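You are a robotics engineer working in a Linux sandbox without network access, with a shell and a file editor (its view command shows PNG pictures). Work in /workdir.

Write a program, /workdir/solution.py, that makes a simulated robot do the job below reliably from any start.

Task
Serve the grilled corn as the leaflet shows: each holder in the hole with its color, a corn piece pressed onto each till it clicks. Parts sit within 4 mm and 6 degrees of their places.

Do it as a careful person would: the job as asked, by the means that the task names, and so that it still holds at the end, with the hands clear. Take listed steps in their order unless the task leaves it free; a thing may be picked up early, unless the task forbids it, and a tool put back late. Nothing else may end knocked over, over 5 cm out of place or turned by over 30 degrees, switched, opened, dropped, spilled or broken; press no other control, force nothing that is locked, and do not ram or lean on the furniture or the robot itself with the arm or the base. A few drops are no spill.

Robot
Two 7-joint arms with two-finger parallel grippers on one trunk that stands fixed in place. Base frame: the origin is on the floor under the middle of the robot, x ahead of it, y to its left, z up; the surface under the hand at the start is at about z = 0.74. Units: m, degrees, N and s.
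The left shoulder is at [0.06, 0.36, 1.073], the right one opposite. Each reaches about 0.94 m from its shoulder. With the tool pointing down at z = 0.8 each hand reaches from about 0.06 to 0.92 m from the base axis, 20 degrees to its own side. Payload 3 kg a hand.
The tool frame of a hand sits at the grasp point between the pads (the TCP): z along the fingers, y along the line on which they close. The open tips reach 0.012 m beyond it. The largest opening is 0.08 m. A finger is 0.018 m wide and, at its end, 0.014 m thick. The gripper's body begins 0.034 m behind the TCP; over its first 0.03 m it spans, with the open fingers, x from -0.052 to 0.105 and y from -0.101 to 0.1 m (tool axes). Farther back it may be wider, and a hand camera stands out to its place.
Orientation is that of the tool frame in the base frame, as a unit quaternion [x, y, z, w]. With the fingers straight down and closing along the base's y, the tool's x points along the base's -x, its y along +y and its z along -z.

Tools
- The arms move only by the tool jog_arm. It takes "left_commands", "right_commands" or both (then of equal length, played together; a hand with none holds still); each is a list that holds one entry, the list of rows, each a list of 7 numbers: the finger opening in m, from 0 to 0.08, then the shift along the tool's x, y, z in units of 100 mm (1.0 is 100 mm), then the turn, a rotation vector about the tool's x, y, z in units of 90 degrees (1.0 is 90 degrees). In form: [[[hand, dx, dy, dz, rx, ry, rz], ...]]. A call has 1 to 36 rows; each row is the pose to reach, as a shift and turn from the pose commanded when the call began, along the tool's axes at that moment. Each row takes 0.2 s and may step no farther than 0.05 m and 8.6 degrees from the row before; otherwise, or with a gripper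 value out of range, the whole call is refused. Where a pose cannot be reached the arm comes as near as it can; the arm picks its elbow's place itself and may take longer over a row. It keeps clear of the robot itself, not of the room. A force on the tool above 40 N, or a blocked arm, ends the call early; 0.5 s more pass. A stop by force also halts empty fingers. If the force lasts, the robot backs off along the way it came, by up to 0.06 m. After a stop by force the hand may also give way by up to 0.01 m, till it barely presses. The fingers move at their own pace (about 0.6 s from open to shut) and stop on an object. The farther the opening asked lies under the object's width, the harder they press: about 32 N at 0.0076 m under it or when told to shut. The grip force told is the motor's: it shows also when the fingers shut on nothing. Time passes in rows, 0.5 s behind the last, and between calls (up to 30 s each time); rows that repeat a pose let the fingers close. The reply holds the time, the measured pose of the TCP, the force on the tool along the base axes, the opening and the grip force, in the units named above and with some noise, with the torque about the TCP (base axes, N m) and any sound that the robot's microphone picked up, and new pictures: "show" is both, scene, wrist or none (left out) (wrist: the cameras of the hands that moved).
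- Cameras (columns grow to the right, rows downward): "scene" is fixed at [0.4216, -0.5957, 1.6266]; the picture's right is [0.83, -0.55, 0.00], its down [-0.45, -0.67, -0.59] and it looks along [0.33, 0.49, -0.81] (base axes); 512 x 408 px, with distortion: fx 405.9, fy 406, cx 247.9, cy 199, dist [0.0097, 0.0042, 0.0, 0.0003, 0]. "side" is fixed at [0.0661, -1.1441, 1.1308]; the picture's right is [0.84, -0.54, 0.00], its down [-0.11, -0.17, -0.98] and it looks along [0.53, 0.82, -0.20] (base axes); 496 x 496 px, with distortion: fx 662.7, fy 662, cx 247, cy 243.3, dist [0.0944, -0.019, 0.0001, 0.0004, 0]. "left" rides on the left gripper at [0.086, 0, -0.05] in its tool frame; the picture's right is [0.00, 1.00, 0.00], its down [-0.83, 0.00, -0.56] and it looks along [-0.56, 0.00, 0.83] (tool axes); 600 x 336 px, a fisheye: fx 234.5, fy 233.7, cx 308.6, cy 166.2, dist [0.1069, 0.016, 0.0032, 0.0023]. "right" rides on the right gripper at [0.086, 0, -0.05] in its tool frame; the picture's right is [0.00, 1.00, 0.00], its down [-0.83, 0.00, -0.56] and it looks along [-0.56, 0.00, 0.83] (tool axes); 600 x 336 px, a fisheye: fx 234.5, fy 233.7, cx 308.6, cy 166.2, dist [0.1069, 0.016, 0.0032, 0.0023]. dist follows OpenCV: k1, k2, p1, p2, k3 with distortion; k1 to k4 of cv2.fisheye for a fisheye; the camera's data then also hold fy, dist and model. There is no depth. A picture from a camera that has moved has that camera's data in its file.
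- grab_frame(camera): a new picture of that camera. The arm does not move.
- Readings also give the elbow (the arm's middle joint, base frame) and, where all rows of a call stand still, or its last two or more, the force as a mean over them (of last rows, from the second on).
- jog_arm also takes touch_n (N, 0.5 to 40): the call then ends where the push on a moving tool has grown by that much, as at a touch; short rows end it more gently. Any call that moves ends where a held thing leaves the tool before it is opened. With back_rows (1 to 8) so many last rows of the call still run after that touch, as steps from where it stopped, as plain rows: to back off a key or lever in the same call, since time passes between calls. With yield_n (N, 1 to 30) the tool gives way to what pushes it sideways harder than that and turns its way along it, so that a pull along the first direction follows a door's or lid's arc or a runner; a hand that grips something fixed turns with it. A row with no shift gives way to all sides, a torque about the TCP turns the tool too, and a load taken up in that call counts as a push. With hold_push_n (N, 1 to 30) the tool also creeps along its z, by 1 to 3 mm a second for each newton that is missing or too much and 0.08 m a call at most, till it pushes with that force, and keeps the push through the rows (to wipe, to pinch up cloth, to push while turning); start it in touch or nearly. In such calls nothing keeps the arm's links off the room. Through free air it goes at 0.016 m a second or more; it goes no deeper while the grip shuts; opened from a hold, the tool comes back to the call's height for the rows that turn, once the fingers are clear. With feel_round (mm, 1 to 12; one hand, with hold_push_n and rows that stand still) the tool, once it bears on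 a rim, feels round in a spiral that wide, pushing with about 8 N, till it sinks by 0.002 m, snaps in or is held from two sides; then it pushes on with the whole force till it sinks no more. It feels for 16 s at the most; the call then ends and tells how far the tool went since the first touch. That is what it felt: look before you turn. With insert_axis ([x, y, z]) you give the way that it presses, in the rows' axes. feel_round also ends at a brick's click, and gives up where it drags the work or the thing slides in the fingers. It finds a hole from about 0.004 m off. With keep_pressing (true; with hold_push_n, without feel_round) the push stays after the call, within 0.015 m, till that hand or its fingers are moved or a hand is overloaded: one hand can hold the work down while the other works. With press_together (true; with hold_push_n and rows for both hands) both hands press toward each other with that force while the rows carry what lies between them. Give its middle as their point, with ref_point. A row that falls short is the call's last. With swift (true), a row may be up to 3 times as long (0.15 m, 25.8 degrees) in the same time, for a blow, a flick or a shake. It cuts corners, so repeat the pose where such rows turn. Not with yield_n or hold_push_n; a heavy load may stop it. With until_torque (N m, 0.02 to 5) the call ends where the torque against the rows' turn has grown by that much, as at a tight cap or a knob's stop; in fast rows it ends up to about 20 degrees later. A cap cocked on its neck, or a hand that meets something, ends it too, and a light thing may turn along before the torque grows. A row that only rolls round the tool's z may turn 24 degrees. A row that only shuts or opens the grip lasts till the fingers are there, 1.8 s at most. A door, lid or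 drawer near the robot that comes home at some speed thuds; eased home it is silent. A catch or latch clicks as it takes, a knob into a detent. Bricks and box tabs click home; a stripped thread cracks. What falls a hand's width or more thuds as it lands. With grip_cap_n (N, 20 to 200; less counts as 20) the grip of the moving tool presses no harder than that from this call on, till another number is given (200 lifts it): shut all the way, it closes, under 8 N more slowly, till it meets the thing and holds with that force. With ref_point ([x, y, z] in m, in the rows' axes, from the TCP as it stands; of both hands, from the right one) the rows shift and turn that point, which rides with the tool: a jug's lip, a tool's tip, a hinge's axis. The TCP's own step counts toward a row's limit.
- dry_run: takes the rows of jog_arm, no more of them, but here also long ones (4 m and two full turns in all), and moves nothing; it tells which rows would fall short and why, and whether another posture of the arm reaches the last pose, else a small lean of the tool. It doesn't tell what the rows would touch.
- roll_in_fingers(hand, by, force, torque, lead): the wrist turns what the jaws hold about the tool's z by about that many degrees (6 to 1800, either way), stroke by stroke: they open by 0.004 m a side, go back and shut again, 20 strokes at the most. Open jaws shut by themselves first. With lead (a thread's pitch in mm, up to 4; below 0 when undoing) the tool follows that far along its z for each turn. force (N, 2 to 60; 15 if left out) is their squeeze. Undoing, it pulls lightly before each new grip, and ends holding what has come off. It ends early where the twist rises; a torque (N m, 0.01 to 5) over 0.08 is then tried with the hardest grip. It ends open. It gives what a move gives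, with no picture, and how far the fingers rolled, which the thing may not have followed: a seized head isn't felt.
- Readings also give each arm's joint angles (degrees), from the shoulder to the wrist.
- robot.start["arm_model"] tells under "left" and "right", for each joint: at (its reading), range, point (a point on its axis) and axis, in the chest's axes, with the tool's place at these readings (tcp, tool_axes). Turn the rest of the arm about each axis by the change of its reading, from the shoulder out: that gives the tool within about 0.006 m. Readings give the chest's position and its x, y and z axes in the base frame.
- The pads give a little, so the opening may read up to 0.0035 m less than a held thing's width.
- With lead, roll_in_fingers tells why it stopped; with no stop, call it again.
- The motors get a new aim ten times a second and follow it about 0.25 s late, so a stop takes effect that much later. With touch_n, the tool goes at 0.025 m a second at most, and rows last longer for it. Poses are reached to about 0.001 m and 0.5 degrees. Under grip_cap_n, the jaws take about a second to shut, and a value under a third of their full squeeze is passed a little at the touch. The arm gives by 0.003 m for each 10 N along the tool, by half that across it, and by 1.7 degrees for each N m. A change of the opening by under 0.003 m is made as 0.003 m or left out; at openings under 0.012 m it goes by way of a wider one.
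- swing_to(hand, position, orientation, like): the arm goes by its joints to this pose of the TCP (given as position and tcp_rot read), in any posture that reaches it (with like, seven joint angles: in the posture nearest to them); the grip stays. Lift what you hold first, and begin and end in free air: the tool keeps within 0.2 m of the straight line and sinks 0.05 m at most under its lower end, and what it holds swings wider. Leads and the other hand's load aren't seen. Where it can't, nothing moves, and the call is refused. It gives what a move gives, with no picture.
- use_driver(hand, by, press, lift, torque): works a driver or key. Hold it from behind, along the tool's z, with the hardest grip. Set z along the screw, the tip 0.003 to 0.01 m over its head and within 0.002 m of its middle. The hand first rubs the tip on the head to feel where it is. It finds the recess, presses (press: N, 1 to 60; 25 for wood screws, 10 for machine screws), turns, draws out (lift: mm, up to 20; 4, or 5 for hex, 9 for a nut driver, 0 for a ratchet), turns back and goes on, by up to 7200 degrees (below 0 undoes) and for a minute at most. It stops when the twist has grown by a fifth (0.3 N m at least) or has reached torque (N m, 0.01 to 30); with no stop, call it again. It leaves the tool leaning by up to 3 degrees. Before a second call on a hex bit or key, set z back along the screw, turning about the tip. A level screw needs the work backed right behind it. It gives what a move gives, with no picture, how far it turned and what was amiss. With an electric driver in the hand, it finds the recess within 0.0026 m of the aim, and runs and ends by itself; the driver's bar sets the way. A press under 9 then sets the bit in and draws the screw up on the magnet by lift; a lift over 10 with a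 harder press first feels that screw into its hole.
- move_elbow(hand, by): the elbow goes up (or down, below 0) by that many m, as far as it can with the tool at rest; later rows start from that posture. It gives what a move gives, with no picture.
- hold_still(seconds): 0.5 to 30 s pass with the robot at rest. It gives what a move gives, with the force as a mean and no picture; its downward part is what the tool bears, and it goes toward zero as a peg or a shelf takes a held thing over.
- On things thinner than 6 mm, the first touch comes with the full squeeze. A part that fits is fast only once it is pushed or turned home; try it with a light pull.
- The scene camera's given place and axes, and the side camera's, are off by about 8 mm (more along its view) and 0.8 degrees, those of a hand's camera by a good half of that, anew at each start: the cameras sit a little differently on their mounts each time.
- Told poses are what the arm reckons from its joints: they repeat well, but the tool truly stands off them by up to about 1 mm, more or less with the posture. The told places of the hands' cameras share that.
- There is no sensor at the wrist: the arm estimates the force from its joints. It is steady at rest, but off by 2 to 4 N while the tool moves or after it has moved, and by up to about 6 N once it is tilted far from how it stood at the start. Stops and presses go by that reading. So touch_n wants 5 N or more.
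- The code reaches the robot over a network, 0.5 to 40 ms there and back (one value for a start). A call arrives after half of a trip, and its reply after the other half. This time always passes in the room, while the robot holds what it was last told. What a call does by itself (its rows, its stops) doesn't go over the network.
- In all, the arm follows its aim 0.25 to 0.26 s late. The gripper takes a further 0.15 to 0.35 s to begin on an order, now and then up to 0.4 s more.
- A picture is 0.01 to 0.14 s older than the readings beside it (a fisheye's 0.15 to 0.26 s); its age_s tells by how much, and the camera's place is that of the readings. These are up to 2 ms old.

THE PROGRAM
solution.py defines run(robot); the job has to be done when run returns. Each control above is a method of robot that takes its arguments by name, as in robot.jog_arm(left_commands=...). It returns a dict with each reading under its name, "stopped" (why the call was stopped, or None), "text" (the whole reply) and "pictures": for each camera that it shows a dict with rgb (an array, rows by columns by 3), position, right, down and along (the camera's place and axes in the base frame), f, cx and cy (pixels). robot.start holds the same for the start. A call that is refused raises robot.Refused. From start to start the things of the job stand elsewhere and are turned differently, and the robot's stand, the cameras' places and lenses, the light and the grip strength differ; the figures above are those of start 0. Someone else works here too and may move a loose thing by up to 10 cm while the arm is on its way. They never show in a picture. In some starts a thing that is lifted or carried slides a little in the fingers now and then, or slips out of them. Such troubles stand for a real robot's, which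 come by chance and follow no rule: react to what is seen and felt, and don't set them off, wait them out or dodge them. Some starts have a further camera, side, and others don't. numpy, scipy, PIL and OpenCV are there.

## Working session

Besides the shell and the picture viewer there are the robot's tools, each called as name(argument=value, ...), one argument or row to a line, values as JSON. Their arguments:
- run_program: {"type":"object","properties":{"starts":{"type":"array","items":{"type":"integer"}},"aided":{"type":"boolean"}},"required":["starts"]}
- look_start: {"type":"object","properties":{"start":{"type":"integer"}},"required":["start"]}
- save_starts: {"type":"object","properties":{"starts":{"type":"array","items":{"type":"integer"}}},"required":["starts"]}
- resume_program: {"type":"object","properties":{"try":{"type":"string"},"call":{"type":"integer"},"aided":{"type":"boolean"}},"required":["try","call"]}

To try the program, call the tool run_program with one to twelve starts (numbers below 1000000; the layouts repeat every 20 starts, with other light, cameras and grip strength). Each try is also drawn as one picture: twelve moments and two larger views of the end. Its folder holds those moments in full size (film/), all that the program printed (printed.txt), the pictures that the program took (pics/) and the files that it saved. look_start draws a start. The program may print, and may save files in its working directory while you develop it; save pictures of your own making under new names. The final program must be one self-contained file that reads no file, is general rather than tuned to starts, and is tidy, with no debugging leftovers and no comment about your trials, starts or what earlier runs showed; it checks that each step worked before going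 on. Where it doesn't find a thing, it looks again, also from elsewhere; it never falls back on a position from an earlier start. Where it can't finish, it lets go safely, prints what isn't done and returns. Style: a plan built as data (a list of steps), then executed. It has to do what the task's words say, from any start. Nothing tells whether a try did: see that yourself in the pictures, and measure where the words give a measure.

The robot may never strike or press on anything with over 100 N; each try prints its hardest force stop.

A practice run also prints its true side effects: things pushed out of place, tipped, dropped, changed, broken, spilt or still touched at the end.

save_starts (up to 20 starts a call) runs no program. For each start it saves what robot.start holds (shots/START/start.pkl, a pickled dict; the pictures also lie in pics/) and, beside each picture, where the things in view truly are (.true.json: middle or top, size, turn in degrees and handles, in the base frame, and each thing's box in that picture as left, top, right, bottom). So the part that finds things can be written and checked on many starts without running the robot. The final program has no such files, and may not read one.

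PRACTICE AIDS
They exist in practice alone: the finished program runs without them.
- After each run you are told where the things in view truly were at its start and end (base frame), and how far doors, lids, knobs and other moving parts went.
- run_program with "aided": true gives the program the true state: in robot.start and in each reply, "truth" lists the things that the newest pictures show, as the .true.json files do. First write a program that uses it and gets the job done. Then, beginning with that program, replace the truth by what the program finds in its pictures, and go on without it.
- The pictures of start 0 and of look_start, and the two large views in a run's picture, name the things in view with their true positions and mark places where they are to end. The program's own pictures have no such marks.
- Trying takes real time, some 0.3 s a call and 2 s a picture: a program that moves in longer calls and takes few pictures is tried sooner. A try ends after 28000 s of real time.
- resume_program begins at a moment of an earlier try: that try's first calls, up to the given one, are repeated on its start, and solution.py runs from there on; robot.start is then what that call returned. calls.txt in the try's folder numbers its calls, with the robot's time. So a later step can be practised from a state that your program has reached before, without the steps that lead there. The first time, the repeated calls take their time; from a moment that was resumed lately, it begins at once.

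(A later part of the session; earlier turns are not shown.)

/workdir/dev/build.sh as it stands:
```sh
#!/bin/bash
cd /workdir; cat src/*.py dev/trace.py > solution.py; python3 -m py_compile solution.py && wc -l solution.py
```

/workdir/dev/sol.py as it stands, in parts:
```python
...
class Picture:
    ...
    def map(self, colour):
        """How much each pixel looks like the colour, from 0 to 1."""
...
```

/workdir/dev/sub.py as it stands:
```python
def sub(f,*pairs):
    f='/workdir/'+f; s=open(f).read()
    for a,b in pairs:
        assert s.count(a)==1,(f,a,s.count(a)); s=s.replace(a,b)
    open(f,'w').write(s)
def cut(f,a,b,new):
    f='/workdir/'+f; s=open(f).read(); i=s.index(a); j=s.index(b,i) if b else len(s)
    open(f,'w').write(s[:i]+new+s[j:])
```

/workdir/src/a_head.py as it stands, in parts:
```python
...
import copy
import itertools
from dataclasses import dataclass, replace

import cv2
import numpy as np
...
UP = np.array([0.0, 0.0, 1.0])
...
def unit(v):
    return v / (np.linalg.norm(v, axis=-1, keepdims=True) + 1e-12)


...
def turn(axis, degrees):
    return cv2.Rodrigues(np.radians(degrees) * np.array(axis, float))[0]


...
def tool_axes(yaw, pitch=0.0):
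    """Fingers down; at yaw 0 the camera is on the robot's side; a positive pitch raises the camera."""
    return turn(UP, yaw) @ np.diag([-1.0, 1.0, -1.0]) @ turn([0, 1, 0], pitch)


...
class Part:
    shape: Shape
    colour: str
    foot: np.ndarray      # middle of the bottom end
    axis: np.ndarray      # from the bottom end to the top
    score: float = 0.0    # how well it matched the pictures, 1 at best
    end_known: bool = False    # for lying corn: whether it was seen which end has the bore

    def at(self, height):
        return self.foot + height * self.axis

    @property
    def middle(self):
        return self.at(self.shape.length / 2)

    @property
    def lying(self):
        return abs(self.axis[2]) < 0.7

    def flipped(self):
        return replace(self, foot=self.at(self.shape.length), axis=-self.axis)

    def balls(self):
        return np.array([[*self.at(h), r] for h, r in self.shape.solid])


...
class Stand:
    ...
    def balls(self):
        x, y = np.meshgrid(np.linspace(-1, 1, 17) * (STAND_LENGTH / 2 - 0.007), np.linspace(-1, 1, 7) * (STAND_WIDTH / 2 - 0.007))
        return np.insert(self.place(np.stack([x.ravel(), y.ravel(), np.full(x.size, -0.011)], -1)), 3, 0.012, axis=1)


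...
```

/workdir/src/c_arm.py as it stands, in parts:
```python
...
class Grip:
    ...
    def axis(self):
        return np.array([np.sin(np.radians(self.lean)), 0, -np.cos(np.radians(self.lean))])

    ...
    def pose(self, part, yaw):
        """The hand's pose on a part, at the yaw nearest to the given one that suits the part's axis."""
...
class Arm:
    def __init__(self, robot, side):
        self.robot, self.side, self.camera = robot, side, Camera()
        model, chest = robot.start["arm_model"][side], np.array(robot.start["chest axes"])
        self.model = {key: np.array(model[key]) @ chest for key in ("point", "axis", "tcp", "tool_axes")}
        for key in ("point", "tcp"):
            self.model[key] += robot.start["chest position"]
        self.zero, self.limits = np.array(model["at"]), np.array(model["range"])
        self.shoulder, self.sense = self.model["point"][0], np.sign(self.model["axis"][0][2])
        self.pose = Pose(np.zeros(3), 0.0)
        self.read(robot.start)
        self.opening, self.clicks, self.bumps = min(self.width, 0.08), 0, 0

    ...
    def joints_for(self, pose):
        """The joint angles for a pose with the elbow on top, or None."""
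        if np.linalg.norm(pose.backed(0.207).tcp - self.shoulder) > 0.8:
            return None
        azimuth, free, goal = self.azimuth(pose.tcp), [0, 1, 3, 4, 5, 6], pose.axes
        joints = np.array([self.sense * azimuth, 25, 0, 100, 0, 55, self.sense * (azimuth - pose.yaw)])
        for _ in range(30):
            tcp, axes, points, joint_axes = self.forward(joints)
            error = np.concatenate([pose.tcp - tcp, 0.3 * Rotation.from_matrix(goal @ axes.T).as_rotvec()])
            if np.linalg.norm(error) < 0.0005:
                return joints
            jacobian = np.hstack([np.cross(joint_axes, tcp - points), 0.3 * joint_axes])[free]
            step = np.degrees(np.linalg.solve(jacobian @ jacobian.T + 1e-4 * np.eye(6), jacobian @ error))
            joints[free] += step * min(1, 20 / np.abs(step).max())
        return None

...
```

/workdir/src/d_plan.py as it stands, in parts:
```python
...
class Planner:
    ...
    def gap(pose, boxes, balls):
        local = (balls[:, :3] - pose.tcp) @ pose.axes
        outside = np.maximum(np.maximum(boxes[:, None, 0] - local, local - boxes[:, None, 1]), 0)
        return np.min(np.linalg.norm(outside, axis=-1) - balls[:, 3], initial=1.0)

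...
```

```bash
cd /workdir/dev; ./build.sh; python3 -m cProfile -s cumtime t11.py 4 6 2>&1 | head -40 | cut -c1-160
```

```text
1452 solution.py
4  l0(-5>-49) r0(17>12)  l0(3>-49) r0(17>16)  r-90(55>-0)[42s] r-41(-0>49)[14s] r0(-11>17)
6  r-90(54>0)[38s] r-41(0>64)[12s] r0(4>25)
         14840360 function calls (14750919 primitive calls) in 128.594 seconds

   Ordered by: cumulative time

   ncalls  tottime  percall  cumtime  percall filename:lineno(function)
    519/1    0.027    0.000  129.233  129.233 {built-in method builtins.exec}
        1    0.001    0.001  129.233  129.233 t11.py:1(<module>)
       20    0.005    0.000  127.455    6.373 t11.py:22(play)
       26    0.005    0.000  124.457    4.787 sol.py:1155(choose)
   827/36    0.030    0.000  122.483    3.402 sol.py:889(route)
     2400    0.409    0.000  122.452    0.051 sol.py:875(transfer)
    39187    0.235    0.000  115.342    0.003 sol.py:849(best_pose)
     2733    1.365    0.000  114.976    0.042 sol.py:856(seek_pose)
    15562    0.103    0.000   59.195    0.004 {built-in method builtins.all}
    18709    0.057    0.000   57.859    0.003 sol.py:871(<genexpr>)
    10271    0.173    0.000   57.802    0.006 sol.py:841(in_reach)
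    10271    0.219    0.000   57.148    0.006 sol.py:697(wrist_for)
    10271   10.476    0.001   54.564    0.005 sol.py:681(joints_for)
   550148    5.633    0.000   37.947    0.000 sol.py:44(turn)
124287/51899    0.305    0.000   36.623    0.001 {built-in method builtins.min}
    54291    0.184    0.000   36.398    0.001 sol.py:865(<genexpr>)
    36194    2.052    0.000   36.214    0.001 sol.py:834(clearance)
   178158    4.587    0.000   31.322    0.000 sol.py:71(tool_axes)
   550148   30.919    0.000   30.919    0.000 {Rodrigues}
    51991    9.422    0.000   25.350    0.000 sol.py:824(gap)
    27534    6.962    0.000   22.468    0.001 sol.py:672(forward)
   112095    0.196    0.000   20.625    0.000 sol.py:604(axes)
    66063    2.579    0.000   18.688    0.000 sol.py:645(pose)
    35844    0.148    0.000    9.443    0.000 {built-in method builtins.sum}
    73352    0.187    0.000    9.295    0.000 sol.py:881(<genexpr>)
    89822    2.367    0.000    6.275    0.000 _linalg.py:2623(norm)
   387392    5.783    0.000    5.783    0.000 {method 'reduce' of 'numpy.ufunc' objects}
    24830    2.735    0.000    4.957    0.000 numeric.py:2373(isclose)
    66257    1.688    0.000    4.637    0.000 sol.py:48(level)
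    20068    0.279    0.000    4.544    0.000 sol.py:611(backed)
       71    0.013    0.000    4.428    0.062 __init__.py:1(<module>)
    21040    1.192    0.000    3.982    0.000 numeric.py:1556(cross)
    24830    3.003    0.000    3.949    0.000 _linalg.py:1689(svd)
```

```bash
cd /workdir/dev; cat > e.py <<'E'
from sub import *
sub('src/a_head.py',('''    return cv2.Rodrigues(np.radians(degrees) * np.array(axis, float))[0]
''','''    """The rotation matrix about a unit axis."""
    x, y, z = map(float, axis)
    c, s = math.cos(math.radians(degrees)), math.sin(math.radians(degrees))
    k = 1 - c
    return np.array([[k * x * x + c, k * x * y - s * z, k * x * z + s * y],
                     [k * x * y + s * z, k * y * y + c, k * y * z - s * x],
                     [k * x * z - s * y, k * y * z + s * x, k * z * z + c]])
'''),('import itertools\n','import itertools\nimport math\n'),
('from dataclasses import dataclass, replace\n','from dataclasses import dataclass, replace\nfrom functools import cached_property\n'),
('''    return turn(UP, yaw) @ np.diag([-1.0, 1.0, -1.0]) @ turn([0, 1, 0], pitch)''','''    return turn(UP, yaw) @ turn((0, 1, 0), 180 + pitch)'''))
sub('src/c_arm.py',('''    @property
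    def axes(self):''','''    @cached_property
    def axes(self):'''),
('''        for key in ("point", "tcp"):
''','''        self.model["axis"] = unit(self.model["axis"])
        for key in ("point", "tcp"):
'''))
sub('src/d_plan.py',('''        local = (balls[:, :3] - pose.tcp) @ pose.axes
''','''        balls = balls[np.abs(balls[:, :2] - pose.tcp[:2]).max(axis=1) < (0.17 if abs(pose.pitch) < 15 else 0.3)]
        local = (balls[:, :3] - pose.tcp) @ pose.axes
'''))
E
python3 e.py;  python3 -m cProfile -s tottime t11.py 4 6 2>&1 | head -22 | cut -c1-160
```

```text
4  l0(-5>-49) r0(17>12)  l0(3>-49) r0(17>16)  r-90(55>-0)[21s] r-41(-0>49)[7s] r0(-11>17)
6  r-90(54>0)[20s] r-41(0>64)[6s] r0(4>25)
         14654266 function calls (14564828 primitive calls) in 66.473 seconds

   Ordered by: internal time

   ncalls  tottime  percall  cumtime  percall filename:lineno(function)
    10271    8.100    0.001   32.260    0.003 sol.py:690(joints_for)
    51991    5.113    0.000    9.082    0.000 sol.py:833(gap)
    27534    4.052    0.000    7.552    0.000 sol.py:681(forward)
   439387    4.016    0.000    4.016    0.000 {method 'reduce' of 'numpy.ufunc' objects}
   400176    3.393    0.000    5.432    0.000 sol.py:46(turn)
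   549687    2.961    0.000    2.961    0.000 {built-in method numpy.array}
    24830    2.608    0.000    3.409    0.000 _linalg.py:1689(svd)
    24830    2.118    0.000    3.868    0.000 numeric.py:2373(isclose)
    66063    1.860    0.000    8.030    0.000 sol.py:653(pose)
    89826    1.394    0.000    3.229    0.000 _linalg.py:2623(norm)
    66257    1.340    0.000    3.607    0.000 sol.py:56(level)
    36194    1.303    0.000   14.881    0.000 sol.py:844(clearance)
   279144    1.119    0.000    1.119    0.000 sol.py:74(apart)
    21040    1.104    0.000    3.555    0.000 numeric.py:1556(cross)
    66415    1.038    0.000    1.264    0.000 shape_base.py:380(stack)
```

```bash
cd /workdir/dev; cat > e.py <<'E'
from sub import *
sub('src/c_arm.py',('0.3 * Rotation.from_matrix(goal @ axes.T).as_rotvec()])','0.3 * cv2.Rodrigues(goal @ axes.T)[0][:, 0]])'))
sub('src/d_plan.py',('''        balls = balls[np.abs(balls[:, :2] - pose.tcp[:2]).max(axis=1) < (0.17 if abs(pose.pitch) < 15 else 0.3)]
''',''))
E
python3 e.py; time python3 t11.py 4 6; ./build.sh
```

```text
4  l0(-5>-49) r0(17>12)  l0(3>-49) r0(17>16)  r-90(55>-0)[11s] r-41(-0>49) r0(-11>17)
6  r-90(54>0)[6s] r-41(0>64) r0(4>25)
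1461 solution.py
real	0m29.919s
user	0m29.882s
sys	0m0.213s
```

run_program(
  starts=[7,26,32,30,34,40,41,42,43,45,49,51],
  aided=true,
)

```text
start 7: the program ran to its end; ended at 504 s after 299 calls; force stops 0; side effects: none; picture: runs/015_start7/film.png
truly, at the start (base frame, m): corn stand middle [0.606, -0.098, 0.763], turned -168.0 degrees; red corn holder middle [0.598, 0.305, 0.801], turned -88.0 degrees; white corn holder middle [0.722, 0.189, 0.801], turned -88.0 degrees; blue corn holder middle [0.602, 0.185, 0.801], turned -88.0 degrees; green corn holder middle [0.718, 0.309, 0.801], turned -88.0 degrees; purple corn holder middle [0.66, 0.247, 0.801], turned -88.0 degrees; grilled corn piece middle [0.737, -0.291, 0.78], turned 87.0 degrees; grilled corn piece middle [0.731, -0.423, 0.78], turned 87.0 degrees; grilled corn piece middle [0.668, -0.354, 0.78], turned 87.0 degrees; grilled corn piece middle [0.605, -0.285, 0.78], turned 87.0 degrees; grilled corn piece middle [0.574, -0.396, 0.768], turned 72.0 degrees; brown prep tray middle [0.668, -0.354, 0.745], turned -93.0 degrees
truly, at the end (base frame, m): corn stand middle [0.606, -0.098, 0.763], turned -168.0 degrees; red corn holder middle [0.728, -0.098, 0.812], turned -117.0 degrees; white corn holder middle [0.659, -0.062, 0.812], turned -110.0 degrees; blue corn holder middle [0.611, -0.122, 0.812], turned -110.0 degrees; green corn holder middle [0.542, -0.086, 0.812], turned -156.0 degrees; purple corn holder middle [0.493, -0.147, 0.812], turned -127.0 degrees; grilled corn piece middle [0.728, -0.098, 0.865], turned 101.0 degrees; grilled corn piece middle [0.542, -0.086, 0.865], turned 108.0 degrees; grilled corn piece middle [0.611, -0.122, 0.865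], turned 110.0 degrees; grilled corn piece middle [0.659, -0.062, 0.865], turned 90.0 degrees; grilled corn piece middle [0.493, -0.147, 0.865], turned -97.0 degrees; napkin middle [0.626, -0.684, 0.757], its own corners [[0.604, -0.685, 0.74], [0.558, -0.757, 0.741], [0.653, -0.686, 0.741], [0.661, -0.56, 0.743]], 23% lying open; brown prep tray middle [0.668, -0.354, 0.745], turned -93.0 degrees; black prep tray middle [0.66, 0.247, 0.752], turned -88.0 degrees
The corn is served.

start 26: the program ran to its end; ended at 481 s after 283 calls; force stops 0; side effects: none; picture: runs/015_start26/film.png
truly, at the start (base frame, m): corn stand middle [0.61, -0.005, 0.763], turned 83.0 degrees; red corn holder middle [0.579, 0.347, 0.801], turned -85.0 degrees; white corn holder middle [0.709, 0.238, 0.801], turned -85.0 degrees; blue corn holder middle [0.59, 0.227, 0.801], turned -85.0 degrees; green corn holder middle [0.698, 0.358, 0.801], turned -85.0 degrees; purple corn holder middle [0.644, 0.293, 0.801], turned -85.0 degrees; grilled corn piece middle [0.702, -0.249, 0.78], turned 98.0 degrees; grilled corn piece middle [0.721, -0.379, 0.78], turned 98.0 degrees; grilled corn piece middle [0.646, -0.323, 0.78], turned 98.0 degrees; grilled corn piece middle [0.572, -0.268, 0.78], turned 98.0 degrees; grilled corn piece middle [0.613, -0.4, 0.768], turned 54.0 degrees; black prep tray middle [0.644, 0.293, 0.752], turned -85.0 degrees; brown prep tray middle [0.646, -0.323, 0.745], turned -82.0 degrees; corn leaflet middle [0.911, -0.003, 0.873], turned -91.0 degrees
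truly, at the end (base frame, m): corn stand middle [0.61, -0.005, 0.763], turned 83.0 degrees; red corn holder middle [0.569, -0.121, 0.812], turned -96.0 degrees; white corn holder middle [0.627, -0.068, 0.812], turned -112.0 degrees; blue corn holder middle [0.586, -0.002, 0.812], turned -89.0 degrees; green corn holder middle [0.642, 0.051, 0.812], turned -112.0 degrees; purple corn holder middle [0.601, 0.117, 0.812], turned -102.0 degrees; grilled corn piece middle [0.601, 0.117, 0.865], turned 130.0 degrees; grilled corn piece middle [0.586, -0.002, 0.865], turned -180.0 degrees; grilled corn piece middle [0.627, -0.068, 0.865], turned -163.0 degrees; grilled corn piece middle [0.642, 0.051, 0.865], turned 78.0 degrees; grilled corn piece middle [0.569, -0.121, 0.865], turned -92.0 degrees; napkin middle [0.626, -0.634, 0.757], its own corners [[0.604, -0.635, 0.74], [0.558, -0.707, 0.741], [0.653, -0.636, 0.741], [0.661, -0.51, 0.743]], 23% lying open; black prep tray middle [0.644, 0.293, 0.752], turned -85.0 degrees; brown prep tray middle [0.646, -0.323, 0.745], turned -82.0 degrees
The corn is served.

start 32: the program ran to its end; ended at 427 s after 269 calls; force stops 0; side effects: none; picture: runs/015_start32/film.png
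truly, at the start (base frame, m): corn stand middle [0.611, -0.024, 0.763], turned 161.0 degrees; red corn holder middle [0.621, 0.314, 0.801], turned -93.0 degrees; white corn holder middle [0.734, 0.187, 0.801], turned -93.0 degrees; blue corn holder middle [0.614, 0.194, 0.801], turned -93.0 degrees; green corn holder middle [0.741, 0.307, 0.801], turned -93.0 degrees; purple corn holder middle [0.678, 0.25, 0.801], turned -93.0 degrees; grilled corn piece middle [0.728, -0.319, 0.78], turned 89.0 degrees; grilled corn piece middle [0.725, -0.451, 0.78], turned 89.0 degrees; grilled corn piece middle [0.66, -0.383, 0.78], turned 89.0 degrees; grilled corn piece middle [0.596, -0.315, 0.78], turned 89.0 degrees; grilled corn piece middle [0.476, -0.399, 0.764], turned -173.0 degrees; brown prep tray middle [0.66, -0.383, 0.745], turned -91.0 degrees; black prep tray middle [0.678, 0.25, 0.752], turned -93.0 degrees; napkin middle [0.626, -0.684, 0.757], its own corners [[0.604, -0.685, 0.74], [0.559, -0.757, 0.741], [0.653, -0.686, 0.741], [0.661, -0.56, 0.743]], 23% lying open; corn leaflet middle [0.91, -0.094, 0.873], turned -90.0 degrees
truly, at the end (base frame, m): corn stand middle [0.611, -0.024, 0.763], turned 161.0 degrees; red corn holder middle [0.716, -0.087, 0.812], turned -122.0 degrees; white corn holder middle [0.676, -0.02, 0.812], turned -110.0 degrees; blue corn holder middle [0.602, -0.047, 0.812], turned -114.0 degrees; green corn holder middle [0.563, 0.02, 0.812], turned -123.0 degrees; purple corn holder middle [0.49, -0.008, 0.812], turned -123.0 degrees; grilled corn piece middle [0.716, -0.087, 0.865], turned 107.0 degrees; grilled corn piece middle [0.602, -0.047, 0.865], turned 84.0 degrees; grilled corn piece middle [0.563, 0.02,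 0.865], turned 128.0 degrees; grilled corn piece middle [0.676, -0.02, 0.865], turned 67.0 degrees; grilled corn piece middle [0.49, -0.008, 0.865], turned 138.0 degrees; brown prep tray middle [0.66, -0.383, 0.745], turned -91.0 degrees; napkin middle [0.626, -0.684, 0.757], its own corners [[0.604, -0.685, 0.74], [0.559, -0.757, 0.741], [0.653, -0.686, 0.741], [0.661, -0.56, 0.743]], 23% lying open; black prep tray middle [0.678, 0.25, 0.752], turned -93.0 degrees
The corn is served.

start 30: the program ran to its end; ended at 449 s after 275 calls; force stops 0; side effects: none; picture: runs/015_start30/film.png
truly, at the start (base frame, m): corn stand middle [0.698, 0.021, 0.763], turned 98.0 degrees; red corn holder middle [0.603, 0.43, 0.801], turned -85.0 degrees; white corn holder middle [0.734, 0.321, 0.801], turned -85.0 degrees; blue corn holder middle [0.614, 0.31, 0.801], turned -85.0 degrees; green corn holder middle [0.723, 0.441, 0.801], turned -85.0 degrees; purple corn holder middle [0.669, 0.376, 0.801], turned -85.0 degrees; grilled corn piece middle [0.735, -0.245, 0.78], turned 87.0 degrees; grilled corn piece middle [0.728, -0.376, 0.78], turned 87.0 degrees; grilled corn piece middle [0.666, -0.307, 0.78], turned 87.0 degrees; grilled corn piece middle [0.603, -0.237, 0.78], turned 87.0 degrees; grilled corn piece middle [0.482, -0.233, 0.764], turned 139.0 degrees; black prep tray middle [0.669, 0.376, 0.752], turned -85.0 degrees; brown prep tray middle [0.666, -0.307, 0.745], turned -93.0 degrees
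truly, at the end (base frame, m): corn stand middle [0.698, 0.021, 0.763], turned 98.0 degrees; red corn holder middle [0.689, -0.102, 0.812], turned -128.0 degrees; white corn holder middle [0.73, -0.035, 0.812], turned -81.0 degrees; blue corn holder middle [0.673, 0.018, 0.812], turned -141.0 degrees; green corn holder middle [0.714, 0.084, 0.812], turned -116.0 degrees; purple corn holder middle [0.657, 0.137, 0.812], turned -107.0 degrees; grilled corn piece middle [0.714, 0.084, 0.865], turned 96.0 degrees; grilled corn piece middle [0.673, 0.018, 0.865], turned 180.0 degrees; grilled corn piece middle [0.73, -0.035, 0.865], turned 108.0 degrees; grilled corn piece middle [0.657, 0.137, 0.865], turned 84.0 degrees; grilled corn piece middle [0.689, -0.102, 0.865], turned 159.0 degrees; napkin middle [0.626, -0.584, 0.757], its own corners [[0.604, -0.585, 0.74], [0.559, -0.657, 0.741], [0.653, -0.586, 0.741], [0.661, -0.46, 0.743]], 23% lying open; black prep tray middle [0.669, 0.376, 0.752], turned -85.0 degrees; brown prep tray middle [0.666, -0.307, 0.745], turned -93.0 degrees
The corn is served.

start 34: the program ran to its end; ended at 171 s after 94 calls; force stops 2, the hardest at 45 N; side effects: none; picture: runs/015_start34/film.png
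truly, at the start (base frame, m): corn stand middle [0.626, -0.023, 0.763], turned -26.0 degrees; red corn holder middle [0.575, 0.363, 0.801], turned -68.0 degrees; white corn holder middle [0.731, 0.296, 0.801], turned -68.0 degrees; blue corn holder middle [0.62, 0.252, 0.801], turned -68.0 degrees; green corn holder middle [0.687, 0.408, 0.801], turned -68.0 degrees; purple corn holder middle [0.653, 0.33, 0.801], turned -68.0 degrees; grilled corn piece middle [0.738, -0.253, 0.78], turned 92.0 degrees; grilled corn piece middle [0.742, -0.384, 0.78], turned 92.0 degrees; grilled corn piece middle [0.674, -0.321, 0.78], turned 92.0 degrees; grilled corn piece middle [0.606, -0.257, 0.78], turned 92.0 degrees; grilled corn piece middle [0.45, -0.393, 0.764], turned -108.0 degrees; black prep tray middle [0.653, 0.33, 0.752], turned -68.0 degrees; brown prep tray middle [0.674, -0.321, 0.745], turned -88.0 degrees
truly, at the end (base frame, m): corn stand middle [0.625, -0.023, 0.763], turned -26.0 degrees; red corn holder middle [0.575, 0.363, 0.801], turned -68.0 degrees; white corn holder middle [0.731, 0.296, 0.801], turned -68.0 degrees; blue corn holder middle [0.62, 0.252, 0.801], turned -68.0 degrees; green corn holder middle [0.687, 0.408, 0.801], turned -68.0 degrees; purple corn holder middle [0.653, 0.329, 0.801], turned -49.0 degrees; grilled corn piece middle [0.738, -0.253, 0.78], turned 92.0 degrees; grilled corn piece middle [0.742, -0.384, 0.78], turned 92.0 degrees; grilled corn piece middle [0.674, -0.321, 0.78], turned 92.0 degrees; grilled corn piece middle [0.606, -0.257, 0.78], turned 92.0 degrees; grilled corn piece middle [0.45, -0.393, 0.764], turned -108.0 degrees; napkin middle [0.626, -0.634, 0.757], its own corners [[0.604, -0.635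, 0.74], [0.559, -0.707, 0.741], [0.653, -0.636, 0.741], [0.661, -0.51, 0.743]], 23% lying open; black prep tray middle [0.653, 0.33, 0.752], turned -68.0 degrees; brown prep tray middle [0.674, -0.321, 0.745], turned -88.0 degrees
deliver: the holder did not go into the hole
deliver: the left arm was stopped: stopped in row 1 (left hand): the force on the tool passed its limit at 40 N (the readings are from after the stop); the commanded pose is now the measured one
put back: the left arm was stopped: stopped in row 1 (left hand): the force on the tool passed its limit at 45 N (the readings are from after the stop); the commanded pose is now the measured one
Not done: the red holder is not in its hole; the white holder is not in its hole; the blue holder is not in its hole; the green holder is not in its hole; the purple holder is not in its hole; no corn piece is on the red holder; no corn piece is on the white holder; no corn piece is on the blue holder; no corn piece is on the green holder; no corn piece is on the purple holder

start 40: the program ran to its end; ended at 622 s after 358 calls; force stops 0; side effects: none; picture: runs/015_start40/film.png
truly, at the start (base frame, m): corn stand middle [0.703, -0.05, 0.763], turned 55.0 degrees; red corn holder middle [0.649, 0.355, 0.801], turned -88.0 degrees; white corn holder middle [0.774, 0.241, 0.801], turned -88.0 degrees; blue corn holder middle [0.654, 0.235, 0.801], turned -88.0 degrees; green corn holder middle [0.769, 0.36, 0.801], turned -88.0 degrees; purple corn holder middle [0.711, 0.298, 0.801], turned -88.0 degrees; grilled corn piece middle [0.784, -0.324, 0.78], turned 90.0 degrees; grilled corn piece middle [0.784, -0.456, 0.78], turned 90.0 degrees; grilled corn piece middle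 [0.718, -0.39, 0.78], turned 90.0 degrees; grilled corn piece middle [0.652, -0.324, 0.78], turned 90.0 degrees; grilled corn piece middle [0.523, -0.376, 0.764], turned 70.0 degrees; brown prep tray middle [0.718, -0.39, 0.745], turned -90.0 degrees; black prep tray middle [0.711, 0.298, 0.752], turned -88.0 degrees
truly, at the end (base frame, m): corn stand middle [0.703, -0.05, 0.763], turned 55.0 degrees; red corn holder middle [0.615, -0.135, 0.812], turned -129.0 degrees; white corn holder middle [0.69, -0.114, 0.812], turned -99.0 degrees; blue corn holder middle [0.682, -0.036, 0.812], turned -109.0 degrees; green corn holder middle [0.758, -0.015, 0.812], turned -147.0 degrees; purple corn holder middle [0.751, 0.063, 0.812], turned -105.0 degrees; grilled corn piece middle [0.758, -0.015, 0.865], turned 115.0 degrees; grilled corn piece middle [0.615, -0.135, 0.865], turned 120.0 degrees; grilled corn piece middle [0.69, -0.114, 0.865], turned 144.0 degrees; grilled corn piece middle [0.682, -0.036, 0.865], turned 113.0 degrees; grilled corn piece middle [0.523, -0.376, 0.764], turned 70.0 degrees; napkin middle [0.676, -0.684, 0.757], its own corners [[0.654, -0.685, 0.74], [0.608, -0.757, 0.741], [0.703, -0.686, 0.741], [0.711, -0.56, 0.743]], 23% lying open; brown prep tray middle [0.718, -0.39, 0.745], turned -90.0 degrees; black prep tray middle [0.711, 0.298, 0.752], turned -88.0 degrees
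deliver: the part is not seen at its place
deliver: the place is out of reach with this grip
deliver: the place is out of reach with this grip
fetch: the part slipped out of the fingers
deliver: the place is out of reach with this grip
deliver: the place is out of reach with this grip
deliver: the place is out of reach with this grip
deliver: the place is out of reach with this grip
Not done: no corn piece is on the purple holder

start 41: the program ran to its end; ended at 471 s after 287 calls; force stops 0; side effects: none; picture: runs/015_start41/film.png
truly, at the start (base frame, m): corn stand middle [0.631, 0.002, 0.763], turned 169.0 degrees; red corn holder middle [0.622, 0.44, 0.801], turned -98.0 degrees; white corn holder middle [0.723, 0.304, 0.801], turned -98.0 degrees; blue corn holder middle [0.604, 0.321, 0.801], turned -98.0 degrees; green corn holder middle [0.74, 0.422, 0.801], turned -98.0 degrees; purple corn holder middle [0.672, 0.372, 0.801], turned -98.0 degrees; grilled corn piece middle [0.739, -0.197, 0.78], turned 87.0 degrees; grilled corn piece middle [0.731, -0.329, 0.78], turned 87.0 degrees; grilled corn piece middle [0.669, -0.259, 0.78], turned 87.0 degrees; grilled corn piece middle [0.607, -0.19, 0.78], turned 87.0 degrees; grilled corn piece middle [0.593, -0.34, 0.768], turned 145.0 degrees; brown prep tray middle [0.669, -0.259, 0.745], turned -93.0 degrees; black prep tray middle [0.672, 0.372, 0.752], turned -98.0 degrees; corn leaflet middle [0.913, 0.08, 0.873], turned -90.0 degrees; napkin middle [0.626, -0.534, 0.757], its own corners [[0.604, -0.535, 0.74], [0.558, -0.607, 0.741], [0.653, -0.536, 0.741], [0.661, -0.41, 0.743]], 23% lying open
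truly, at the end (base frame, m): corn stand middle [0.631, 0.002, 0.763], turned 169.0 degrees; red corn holder middle [0.744, -0.045, 0.812], turned -137.0 degrees; white corn holder middle [0.694, 0.015, 0.812], turned -122.0 degrees; blue corn holder middle [0.626, -0.022, 0.812], turned -127.0 degrees; green corn holder middle [0.576, 0.038, 0.812], turned -136.0 degrees; purple corn holder middle [0.509, -0.001, 0.812], turned -124.0 degrees; grilled corn piece middle [0.744, -0.045, 0.865], turned 99.0 degrees; grilled corn piece middle [0.576, 0.038, 0.865], turned 76.0 degrees; grilled corn piece middle [0.626, -0.022, 0.865], turned 109.0 degrees; grilled corn piece middle [0.694, 0.015, 0.865], turned 105.0 degrees; grilled corn piece middle [0.509, -0.001, 0.865], turned 138.0 degrees; napkin middle [0.626, -0.534, 0.757], its own corners [[0.604, -0.535, 0.74], [0.558, -0.607, 0.741], [0.653, -0.536, 0.741], [0.661, -0.41, 0.743]], 23% lying open; black prep tray middle [0.672, 0.371, 0.752], turned -98.0 degrees; brown prep tray middle [0.669, -0.26, 0.745], turned -93.0 degrees
The corn is served.

start 42: the program ran to its end; ended at 430 s after 268 calls; force stops 0; side effects: none; picture: runs/015_start42/film.png
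truly, at the start (base frame, m): corn stand middle [0.619, -0.008, 0.763], turned -169.0 degrees; red corn holder middle [0.616, 0.4, 0.801], turned -92.0 degrees; white corn holder middle [0.732, 0.276, 0.801], turned -92.0 degrees; blue corn holder middle [0.612, 0.28, 0.801], turned -92.0 degrees; green corn holder middle [0.736, 0.396, 0.801], turned -92.0 degrees; purple corn holder middle [0.674, 0.338, 0.801], turned -92.0 degrees; grilled corn piece middle [0.739, -0.243, 0.78], turned 84.0 degrees; grilled corn piece middle [0.725, -0.375, 0.78], turned 84.0 degrees; grilled corn piece middle [0.666, -0.302, 0.78], turned 84.0 degrees; grilled corn piece middle [0.608, -0.23, 0.78], turned 84.0 degrees; grilled corn piece middle [0.608, -0.374, 0.768], turned -60.0 degrees; black prep tray middle [0.674, 0.338, 0.752], turned -92.0 degrees; brown prep tray middle [0.666, -0.302, 0.745], turned -96.0 degrees
truly, at the end (base frame, m): corn stand middle [0.619, -0.008, 0.763], turned -169.0 degrees; red corn holder middle [0.741, -0.009, 0.812], turned -125.0 degrees; white corn holder middle [0.673, 0.028, 0.812], turned -114.0 degrees; blue corn holder middle [0.624, -0.032, 0.812], turned -89.0 degrees; green corn holder middle [0.555, 0.005, 0.812], turned -131.0 degrees; purple corn holder middle [0.506, -0.056, 0.812], turned -162.0 degrees; grilled corn piece middle [0.741, -0.009, 0.865], turned 102.0 degrees; grilled corn piece middle [0.555, 0.005, 0.865], turned 91.0 degrees; grilled corn piece middle [0.624, -0.032, 0.865], turned 108.0 degrees; grilled corn piece middle [0.673, 0.028, 0.865], turned 103.0 degrees; grilled corn piece middle [0.506, -0.056, 0.865], turned -103.0 degrees; napkin middle [0.626, -0.634, 0.757], its own corners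 [[0.604, -0.635, 0.74], [0.558, -0.707, 0.741], [0.653, -0.636, 0.741], [0.661, -0.51, 0.743]], 23% lying open; black prep tray middle [0.674, 0.338, 0.752], turned -92.0 degrees; brown prep tray middle [0.666, -0.302, 0.745], turned -96.0 degrees
The corn is served.

start 43: the program ran to its end; ended at 702 s after 399 calls; force stops 0; side effects: none; picture: runs/015_start43/film.png
truly, at the start (base frame, m): corn stand middle [0.623, 0.031, 0.763], turned 77.0 degrees; red corn holder middle [0.569, 0.4, 0.801], turned -76.0 degrees; white corn holder middle [0.714, 0.313, 0.801], turned -76.0 degrees; blue corn holder middle [0.598, 0.284, 0.801], turned -76.0 degrees; green corn holder middle [0.685, 0.43, 0.801], turned -76.0 degrees; purple corn holder middle [0.641, 0.357, 0.801], turned -76.0 degrees; grilled corn piece middle [0.745, -0.23, 0.78], turned 88.0 degrees; grilled corn piece middle [0.741, -0.362, 0.78], turned 88.0 degrees; grilled corn piece middle [0.677, -0.294, 0.78], turned 88.0 degrees; grilled corn piece middle [0.613, -0.225, 0.78], turned 88.0 degrees; grilled corn piece middle [0.459, -0.244, 0.764], turned 163.0 degrees; brown prep tray middle [0.677, -0.294, 0.745], turned -92.0 degrees; black prep tray middle [0.641, 0.357, 0.752], turned -76.0 degrees; corn leaflet middle [0.906, 0.073, 0.873], turned -92.0 degrees; napkin middle [0.626, -0.584, 0.757], its own corners [[0.604, -0.585, 0.74], [0.559, -0.657, 0.741], [0.653, -0.586, 0.741], [0.661, -0.46, 0.743]], 23% lying open
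truly, at the end (base frame, m): corn stand middle [0.617, 0.038, 0.763], turned 77.0 degrees; red corn holder middle [0.566, -0.074, 0.812], turned -106.0 degrees; white corn holder middle [0.629, -0.026, 0.812], turned -105.0 degrees; blue corn holder middle [0.593, 0.044, 0.812], turned -27.0 degrees; green corn holder middle [0.655, 0.091, 0.812], turned -107.0 degrees; purple corn holder middle [0.619, 0.161, 0.812], turned -96.0 degrees; grilled corn piece middle [0.655, 0.091, 0.865], turned 144.0 degrees; grilled corn piece middle [0.629, -0.026, 0.865], turned 163.0 degrees; grilled corn piece middle [0.593, 0.044, 0.865], turned 119.0 degrees; grilled corn piece middle [0.619, 0.161, 0.865], turned 132.0 degrees; grilled corn piece middle [0.566, -0.074, 0.865], turned -92.0 degrees; napkin middle [0.626, -0.584, 0.757], its own corners [[0.604, -0.585, 0.74], [0.559, -0.657, 0.741], [0.653, -0.586, 0.741], [0.661, -0.46, 0.743]], 23% lying open; black prep tray middle [0.641, 0.357, 0.752], turned -76.0 degrees; brown prep tray middle [0.677, -0.294, 0.745], turned -92.0 degrees
deliver: the holder did not go into the hole
deliver: the holder did not go into the hole
fetch: the part slipped out of the fingers
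fetch: the part slipped out of the fingers
The corn is served.

start 45: the program ran to its end; ended at 536 s after 305 calls; force stops 0; side effects: none; picture: runs/015_start45/film.png
truly, at the start (base frame, m): corn stand middle [0.7, 0.025, 0.763], turned 144.0 degrees; red corn holder middle [0.718, 0.414, 0.801], turned -102.0 degrees; white corn holder middle [0.811, 0.272, 0.801], turned -102.0 degrees; blue corn holder middle [0.693, 0.297, 0.801], turned -102.0 degrees; green corn holder middle [0.836, 0.389, 0.801], turned -102.0 degrees; purple corn holder middle [0.764, 0.343, 0.801], turned -102.0 degrees; grilled corn piece middle [0.823, -0.202, 0.78], turned 94.0 degrees; grilled corn piece middle [0.832, -0.334, 0.78], turned 94.0 degrees; grilled corn piece middle [0.762, -0.272, 0.78], turned 94.0 degrees; grilled corn piece middle [0.692, -0.211, 0.78], turned 94.0 degrees; grilled corn piece middle [0.719, -0.349, 0.768], turned 78.0 degrees; brown prep tray middle [0.762, -0.272, 0.745], turned -86.0 degrees
truly, at the end (base frame, m): corn stand middle [0.7, 0.025, 0.763], turned 144.0 degrees; red corn holder middle [0.783, -0.065, 0.812], turned -137.0 degrees; white corn holder middle [0.764, 0.01, 0.812], turned -122.0 degrees; blue corn holder middle [0.685, 0.005, 0.812], turned -125.0 degrees; green corn holder middle [0.667, 0.081, 0.812], turned -129.0 degrees; purple corn holder middle [0.588, 0.076, 0.812], turned -128.0 degrees; grilled corn piece middle [0.764, 0.01, 0.865], turned 100.0 degrees; grilled corn piece middle [0.685, 0.005, 0.865], turned 62.0 degrees; grilled corn piece middle [0.667, 0.081, 0.865], turned 108.0 degrees; grilled corn piece middle [0.783, -0.065, 0.865], turned 42.0 degrees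; grilled corn piece middle [0.588, 0.076, 0.865], turned -84.0 degrees; napkin middle [0.726, -0.584, 0.757], its own corners [[0.704, -0.585, 0.74], [0.658, -0.657, 0.741], [0.753, -0.586, 0.741], [0.761, -0.46, 0.743]], 23% lying open; black prep tray middle [0.764, 0.343, 0.752], turned -102.0 degrees
truly, parts that move: pink mailer front wall turns from 90 (shut) to 0 (open) degrees: 0 at the start, 0 to 0 on the way, 0 at the end; pink mailer right front ear turns from 90 (shut) to 0 (open) degrees: -0 at the start, -0 to -0 on the way, -0 at the end; pink mailer left front ear turns from 90 (shut) to 0 (open) degrees: -0 at the start, -0 to -0 on the way, -0 at the end
fetch: the corn part is no longer where it was
The corn is served.

start 49: the program ran to its end; ended at 439 s after 268 calls; force stops 0; side effects: none; picture: runs/015_start49/film.png
truly, at the start (base frame, m): corn stand middle [0.649, -0.123, 0.763], turned -133.0 degrees; red corn holder middle [0.654, 0.255, 0.801], turned -83.0 degrees; white corn holder middle [0.788, 0.151, 0.801], turned -83.0 degrees; blue corn holder middle [0.669, 0.136, 0.801], turned -83.0 degrees; green corn holder middle [0.773, 0.27, 0.801], turned -83.0 degrees; purple corn holder middle [0.721, 0.203, 0.801], turned -83.0 degrees; grilled corn piece middle [0.758, -0.365, 0.78], turned 91.0 degrees; grilled corn piece middle [0.76, -0.497, 0.78], turned 91.0 degrees; grilled corn piece middle [0.693, -0.432, 0.78], turned 91.0 degrees; grilled corn piece middle [0.626, -0.367, 0.78], turned 91.0 degrees; grilled corn piece middle [0.623, -0.46, 0.768], turned -59.0 degrees; black prep tray middle [0.721, 0.203, 0.752], turned -83.0 degrees; brown prep tray middle [0.693, -0.432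, 0.745], turned -89.0 degrees; napkin middle [0.676, -0.734, 0.757], its own corners [[0.654, -0.735, 0.74], [0.609, -0.807, 0.741], [0.703, -0.736, 0.741], [0.711, -0.61, 0.743]], 23% lying open
truly, at the end (base frame, m): corn stand middle [0.649, -0.123, 0.763], turned -133.0 degrees; red corn holder middle [0.749, -0.052, 0.812], turned -104.0 degrees; white corn holder middle [0.672, -0.063, 0.812], turned -102.0 degrees; blue corn holder middle [0.668, -0.14, 0.812], turned -103.0 degrees; green corn holder middle [0.59, -0.15, 0.812], turned -121.0 degrees; purple corn holder middle [0.585, -0.228, 0.812], turned -133.0 degrees; grilled corn piece middle [0.749, -0.052, 0.865], turned 116.0 degrees; grilled corn piece middle [0.59, -0.15, 0.865], turned 124.0 degrees; grilled corn piece middle [0.668, -0.14, 0.865], turned 147.0 degrees; grilled corn piece middle [0.672, -0.063, 0.865], turned 161.0 degrees; grilled corn piece middle [0.585, -0.228, 0.865], turned -96.0 degrees; brown prep tray middle [0.693, -0.432, 0.745], turned -89.0 degrees; napkin middle [0.676, -0.734, 0.757], its own corners [[0.654, -0.735, 0.74], [0.609, -0.807, 0.741], [0.703, -0.736, 0.741], [0.711, -0.61, 0.743]], 23% lying open; black prep tray middle [0.721, 0.203, 0.752], turned -83.0 degrees
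The corn is served.

start 51: the program crashed; ended at 434 s after 272 calls; force stops 0; side effects: grilled cob5 is still touched; picture: runs/015_start51/film.png
truly, at the start (base frame, m): corn stand middle [0.65, -0.009, 0.763], turned 16.0 degrees; red corn holder middle [0.646, 0.337, 0.801], turned -93.0 degrees; white corn holder middle [0.76, 0.212, 0.801], turned -93.0 degrees; blue corn holder middle [0.64, 0.217, 0.801], turned -93.0 degrees; green corn holder middle [0.765, 0.332, 0.801], turned -93.0 degrees; purple corn holder middle [0.703, 0.274, 0.801], turned -93.0 degrees; grilled corn piece middle [0.793, -0.274, 0.78], turned 88.0 degrees; grilled corn piece middle [0.79, -0.405, 0.78], turned 88.0 degrees; grilled corn piece middle [0.725, -0.338, 0.78], turned 88.0 degrees; grilled corn piece middle [0.661, -0.27, 0.78], turned 88.0 degrees; grilled corn piece middle [0.489, -0.387, 0.764], turned 95.0 degrees; brown prep tray middle [0.725, -0.338, 0.745], turned -92.0 degrees; napkin middle [0.676, -0.634, 0.757], its own corners [[0.654, -0.635, 0.74], [0.609, -0.707, 0.741], [0.703, -0.636, 0.741], [0.711, -0.51, 0.743]], 23% lying open; black prep tray middle [0.703, 0.274, 0.752], turned -93.0 degrees
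truly, at the end (base frame, m): corn stand middle [0.65, -0.009, 0.763], turned 16.0 degrees; red corn holder middle [0.527, -0.018, 0.812], turned -129.0 degrees; white corn holder middle [0.599, -0.05, 0.812], turned -148.0 degrees; blue corn holder middle [0.642, 0.016, 0.812], turned -109.0 degrees; green corn holder middle [0.714, -0.016, 0.812], turned -92.0 degrees; purple corn holder middle [0.758, 0.049, 0.812], turned -109.0 degrees; grilled corn piece middle [0.758, 0.049, 0.865], turned 98.0 degrees; grilled corn piece middle [0.599, -0.05, 0.865], turned 123.0 degrees; grilled corn piece middle [0.642, 0.016, 0.865], turned 104.0 degrees; grilled corn piece middle [0.714, -0.016, 0.865], turned 107.0 degrees; grilled corn piece middle [0.489, -0.33, 0.978], turned -95.0 degrees; brown prep tray middle [0.725, -0.338, 0.745], turned -92.0 degrees; napkin middle [0.676, -0.634, 0.757], its own corners [[0.654, -0.635, 0.74], [0.609, -0.707, 0.741], [0.703, -0.636, 0.741], [0.711, -0.51, 0.743]], 23% lying open
deliver: the part is not seen at its place
deliver: the left arm falls short of a pose
Traceback (most recent call last):
  File "solution.py", line 1325, in attempt
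    action(*arguments)
    ~~~~~~^^^^^^^^^^^^
  File "solution.py", line 1223, in deliver
    self.travel(arm, option[1].raised(0.085 if hole else 0.05))
    ~~~~~~~~~~~^^^^^^^^^^^^^^^^^^^^^^^^^^^^^^^^^^^^^^^^^^^^^^^^
  File "solution.py", line 980, in travel
    self.fly(arm, goal)
    ~~~~~~~~^^^^^^^^^^^
  File "solution.py", line 1001, in fly
    arm.move(pose)
    ~~~~~~~~^^^^^^
  File "solution.py", line 771, in move
    raise Trouble(f"the {self.side} arm falls short of a pose")
<run_path>.Trouble: the left arm falls short of a pose

During handling of the above exception, another exception occurred:

Traceback (most recent call last):
  File "solution.py", line 1454, in run
    try: _run(robot)
         ~~~~^^^^^^^
  File "solution.py", line 1388, in run
    job.attempt(action, *arguments)
    ~~~~~~~~~~~^^^^^^^^^^^^^^^^^^^^
  File "solution.py", line 1325, in attempt
    action(*arguments)
    ~~~~~~^^^^^^^^^^^^
  File "solution.py", line 1355, in fill
    worked = self.attempt(self.deliver if self.load.troubles < 2 else self.put_back)
  File "solution.py", line 1328, in attempt
    print(f"{action.__name__.replace('_', ' ')}: {trouble}")
    ~~~~~^^^^^^^^^^^^^^^^^^^^^^^^^^^^^^^^^^^^^^^^^^^^^^^^^^^
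  File "solution.py", line 1449, in print
    if any(w in str(a) for w in _ABORT): raise RuntimeError('abort')
                                         ^^^^^^^^^^^^^^^^^^^^^^^^^^^
RuntimeError: abort
```

```bash
cd /workdir/runs; cat 015_start34/trace.txt | cut -c1-200; grep -B9 -A4 "did not go" 015_start43/trace.txt | cut -c1-200; grep -H "feel" 015_*/trace.txt | cut -c1-150
```

```text
   32 #22 cal left misfit 0.16 [-9.7  2.1 -3.1] [626.9 -23.2 787.2] 334.5 ('red', 'white', 'blue', 'green', 'purple') 1.39
   64 #41 cal right misfit 0.19 [ 0.4  2.7 -1.8] [626.  -23.3 787.4] 334.4 ('red', 'white', 'blue', 'green', 'purple') 1.40
   64 #41 stock [626.  -23.3 787.4] 334.4 
            red@[575.4 363.4 801. ] sc 0.91 err [0.4 0.4 0. ] tilt 0/0 
            white@[731.4 296.2 801. ] sc 0.87 err [0.4 0.2 0. ] tilt 0/0 
            blue@[620.8 251.8 801. ] sc 0.92 err [ 0.8 -0.2  0. ] tilt 0/0 
            green@[687.  407.9 801. ] sc 0.73 err [-0.  -0.1  0. ] tilt 0/0 
            purple@[654.1 329.9 801. ] sc 0.79 err [ 1.1 -0.1  0. ] tilt 0/0 
            corn@[ 450.6 -393.7  765.5] L71 sc 0.97 err [ 0.6 -0.7  1.5] tilt 90/90 
            corn@[ 607.8 -257.7  778. ] sc 0.91 err [ 1.8 -0.7 -2. ] tilt 0/0 
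            corn@[ 739.6 -252.3  778. ] sc 0.91 err [ 1.6  0.7 -2. ] tilt 0/0 
            corn@[ 675.2 -320.7  778. ] sc 0.81 err [ 1.2  0.3 -2. ] tilt 0/0 
            corn@[ 744.5 -385.5  778. ] sc 0.77 err [ 2.5 -1.5 -2. ] tilt 0/0
   64 #41 TRANSFER left purple lean -8 pick yaw 12 pitch -8 -> purple [745.  -52.6 812.4] 
   84 #47   sight purple@[654.2 329.7 801. ] sc 0.88 err [ 1.2 -0.3  0. ] tilt 0/0 shift [ 0.1 -0.2  0. ]
   89 #50   there purple@[654.7 330.3 801. ] sc 0.68 err [1.7 0.3 0. ] tilt 0/0 [0.6 0.7 0. ]
   98 #57   held purple@[745.4 -51.4 889.9] sc 0.49 err [ 0.4  0.6 15.9] tilt 1/2 dfoot [4.  0.3 6.8] dlean -2.0 NOM err [ 1.1 -0.2 23.2] tilt 1/0 yaw -31
   98 #57   mark purple@[745.8 -52.3 787.4] sc 0.96 err [1.  0.8 0.4] shift [0.8 0.3 0. ]
  103 #61   insert [ 0.2 -0.1 22.4] [0.5, -0.6, 0.9] ()
  120 #62   feel [-2.5  0.6 21.6] [2.0, -2.2, 7.5] ()
  120 #62 PRINT deliver: the holder did not go into the hole
  134 #70   held purple@[744.  -51.7 889.1] sc 0.46 err [-2.   2.3 16.1] tilt 3/2 dfoot [4.2 0.2 8.1] dlean -1.8 NOM err [-1.   1.5 24.7] tilt 3/0 yaw -31
  134 #70   mark purple@[745.2 -52.9 787.4] sc 0.96 err [1.4 0.3 0.4] shift [-0.  -0.4  0. ]
  137 #73    !! [] stopped in row 1 (left hand): the force on the tool passed its limit at 40 N (the readings are from after the stop); the commanded pose is now the measured one [746.2 -53.2 895.9]
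  137 #73 PRINT deliver: the left arm was stopped: stopped in row 1 (left hand): the force on the tool passed its limit at 40 N (the readings are from after the stop); the commanded pose is now the me
  156 #83   held purple@[652.1 328.2 841.2] sc 0.40 err [-2.9 -0.8 16.2] tilt 2/4 dfoot [ 7.2 -0.9  9.1] dlean -3.8 NOM err [-0.9  0.6 26.4] tilt 2/0 yaw 12
  158 #85    !! [] stopped in row 1 (left hand): the force on the tool passed its limit at 45 N (the readings are from after the stop); the commanded pose is now the measured one [657.  330.4 868.5]
  158 #85 PRINT put back: the left arm was stopped: stopped in row 1 (left hand): the force on the tool passed its limit at 45 N (the readings are from after the stop); the commanded pose is now the m
  162 #88   held purple@[654.8 329.2 836.4] sc 0.89 err [0.8 0.2 1.4] tilt 1/0 dfoot [ 2.1 -0.1 14.9] dlean 0.0 NOM err [ 0.8  0.3 16.4] tilt 1/0 yaw 12
  166 #90   setdown [-0.6 -0.3  1.4] [0.8, 0.0, 1.1] (True,)
  171 #94 PRINT Not done: the red holder is not in its hole; the white holder is not in its hole; the blue holder is not in its hole; the green holder is not in its hole; the purple holder is not in i
  171 #94 cpu 24
  154 #96   insert [ 0.8 -0.3 -1.5] [0.8, 0.2, 1.5] ()
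  157 #99   seated green@[660.9  85.  811.9] sc 0.73 err [-0.1  1.  -0.1] tilt 0/0 shift [1.  0.5 0. ] 0.95
  157 #99 TRANSFER left blue lean 0 pick yaw -8 pitch 0 -> blue [598.   36.9 811.9] 
  162 #102   sight blue@[598.2 285.6 801. ] sc 0.80 err [0.2 0.6 0. ] tilt 0/0 shift [0.3 0.7 0. ]
  167 #105   there blue@[597.8 285.5 801. ] sc 0.53 err [-0.2  0.5  0. ] tilt 0/0 [-0.4 -0.1  0. ]
  174 #111   held blue@[599.6  37.3 887.7] sc 0.42 err [ 1.6  0.3 13.7] tilt 0/3 dfoot [-4.3  0.6 10. ] dlean 2.8 NOM err [-0.1  0.1 23.8] tilt 0/0 yaw -16
  174 #111   mark blue@[599.   37.6 786.9] sc 0.95 err [ 0.3  1.  -0.1] shift [0.9 0.7 0. ]
  179 #115   insert [ 0.1  0.  23.8] [0.2, -0.7, 4.4] ()
  196 #116   feel [-5.   1.9 23.1] [5.2, -5.4, 8.2] ()
  196 #116 PRINT deliver: the holder did not go into the hole
  211 #125   held blue@[596.6  40.4 887.8] sc 0.52 err [-1.4  1.4 13.8] tilt 3/2 dfoot [-2.9  0.3  9.2] dlean 1.9 NOM err [-2.5  1.4 23. ] tilt 3/0 yaw -16
  211 #125   mark blue@[595.6  39.9 786.9] sc 0.97 err [-0.1  0.3 -0.1] shift [-0.2 -0.2  0. ]
  216 #129   insert [ 0.2 -0.5 14. ] [-0.7, -0.7, 3.8] ()
  233 #130   feel [-4.   3.6 13. ] [3.9, -10.1, 8.3] ()
  233 #130 PRINT deliver: the holder did not go into the hole
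  249 #139   held blue@[600.3 285.6 838.7] sc 0.90 err [-0.7  0.6  0.7] tilt 2/2 dfoot [-4.4  0.3 12.1] dlean 2.3 NOM err [-2.5  0.6 12.9] tilt 2/0 yaw -8
  253 #141   setdown [-0.2 -0.5  0.9] [-0.7, 0.1, 1.6] (True,)
  255 #143 TRANSFER left blue lean 0 pick yaw -8 pitch 0 -> blue [592.8  44.3 811.9] 
  258 #146   sight blue@[598.  285.4 801. ] sc 0.82 err [-0.   0.4  0. ] tilt 0/0 shift [-0.2 -0.2  0. ]
015_start26/trace.txt:  160 #100   feel [ 1.4  0.3 -1.8] [-0.2, 0.2, 1.6] ()
015_start34/trace.txt:  120 #62   feel [-2.5  0.6 21.6] [2.0, -2.2, 7.5] ()
015_start43/trace.txt:  196 #116   feel [-5.   1.9 23.1] [5.2, -5.4, 8.2] ()
015_start43/trace.txt:  233 #130   feel [-4.   3.6 13. ] [3.9, -10.1, 8.3] ()
015_start51/trace.txt:  125 #76   feel [ 2.7  0.1 -2.6] [1.1, 0.3, 0.0] ()
```

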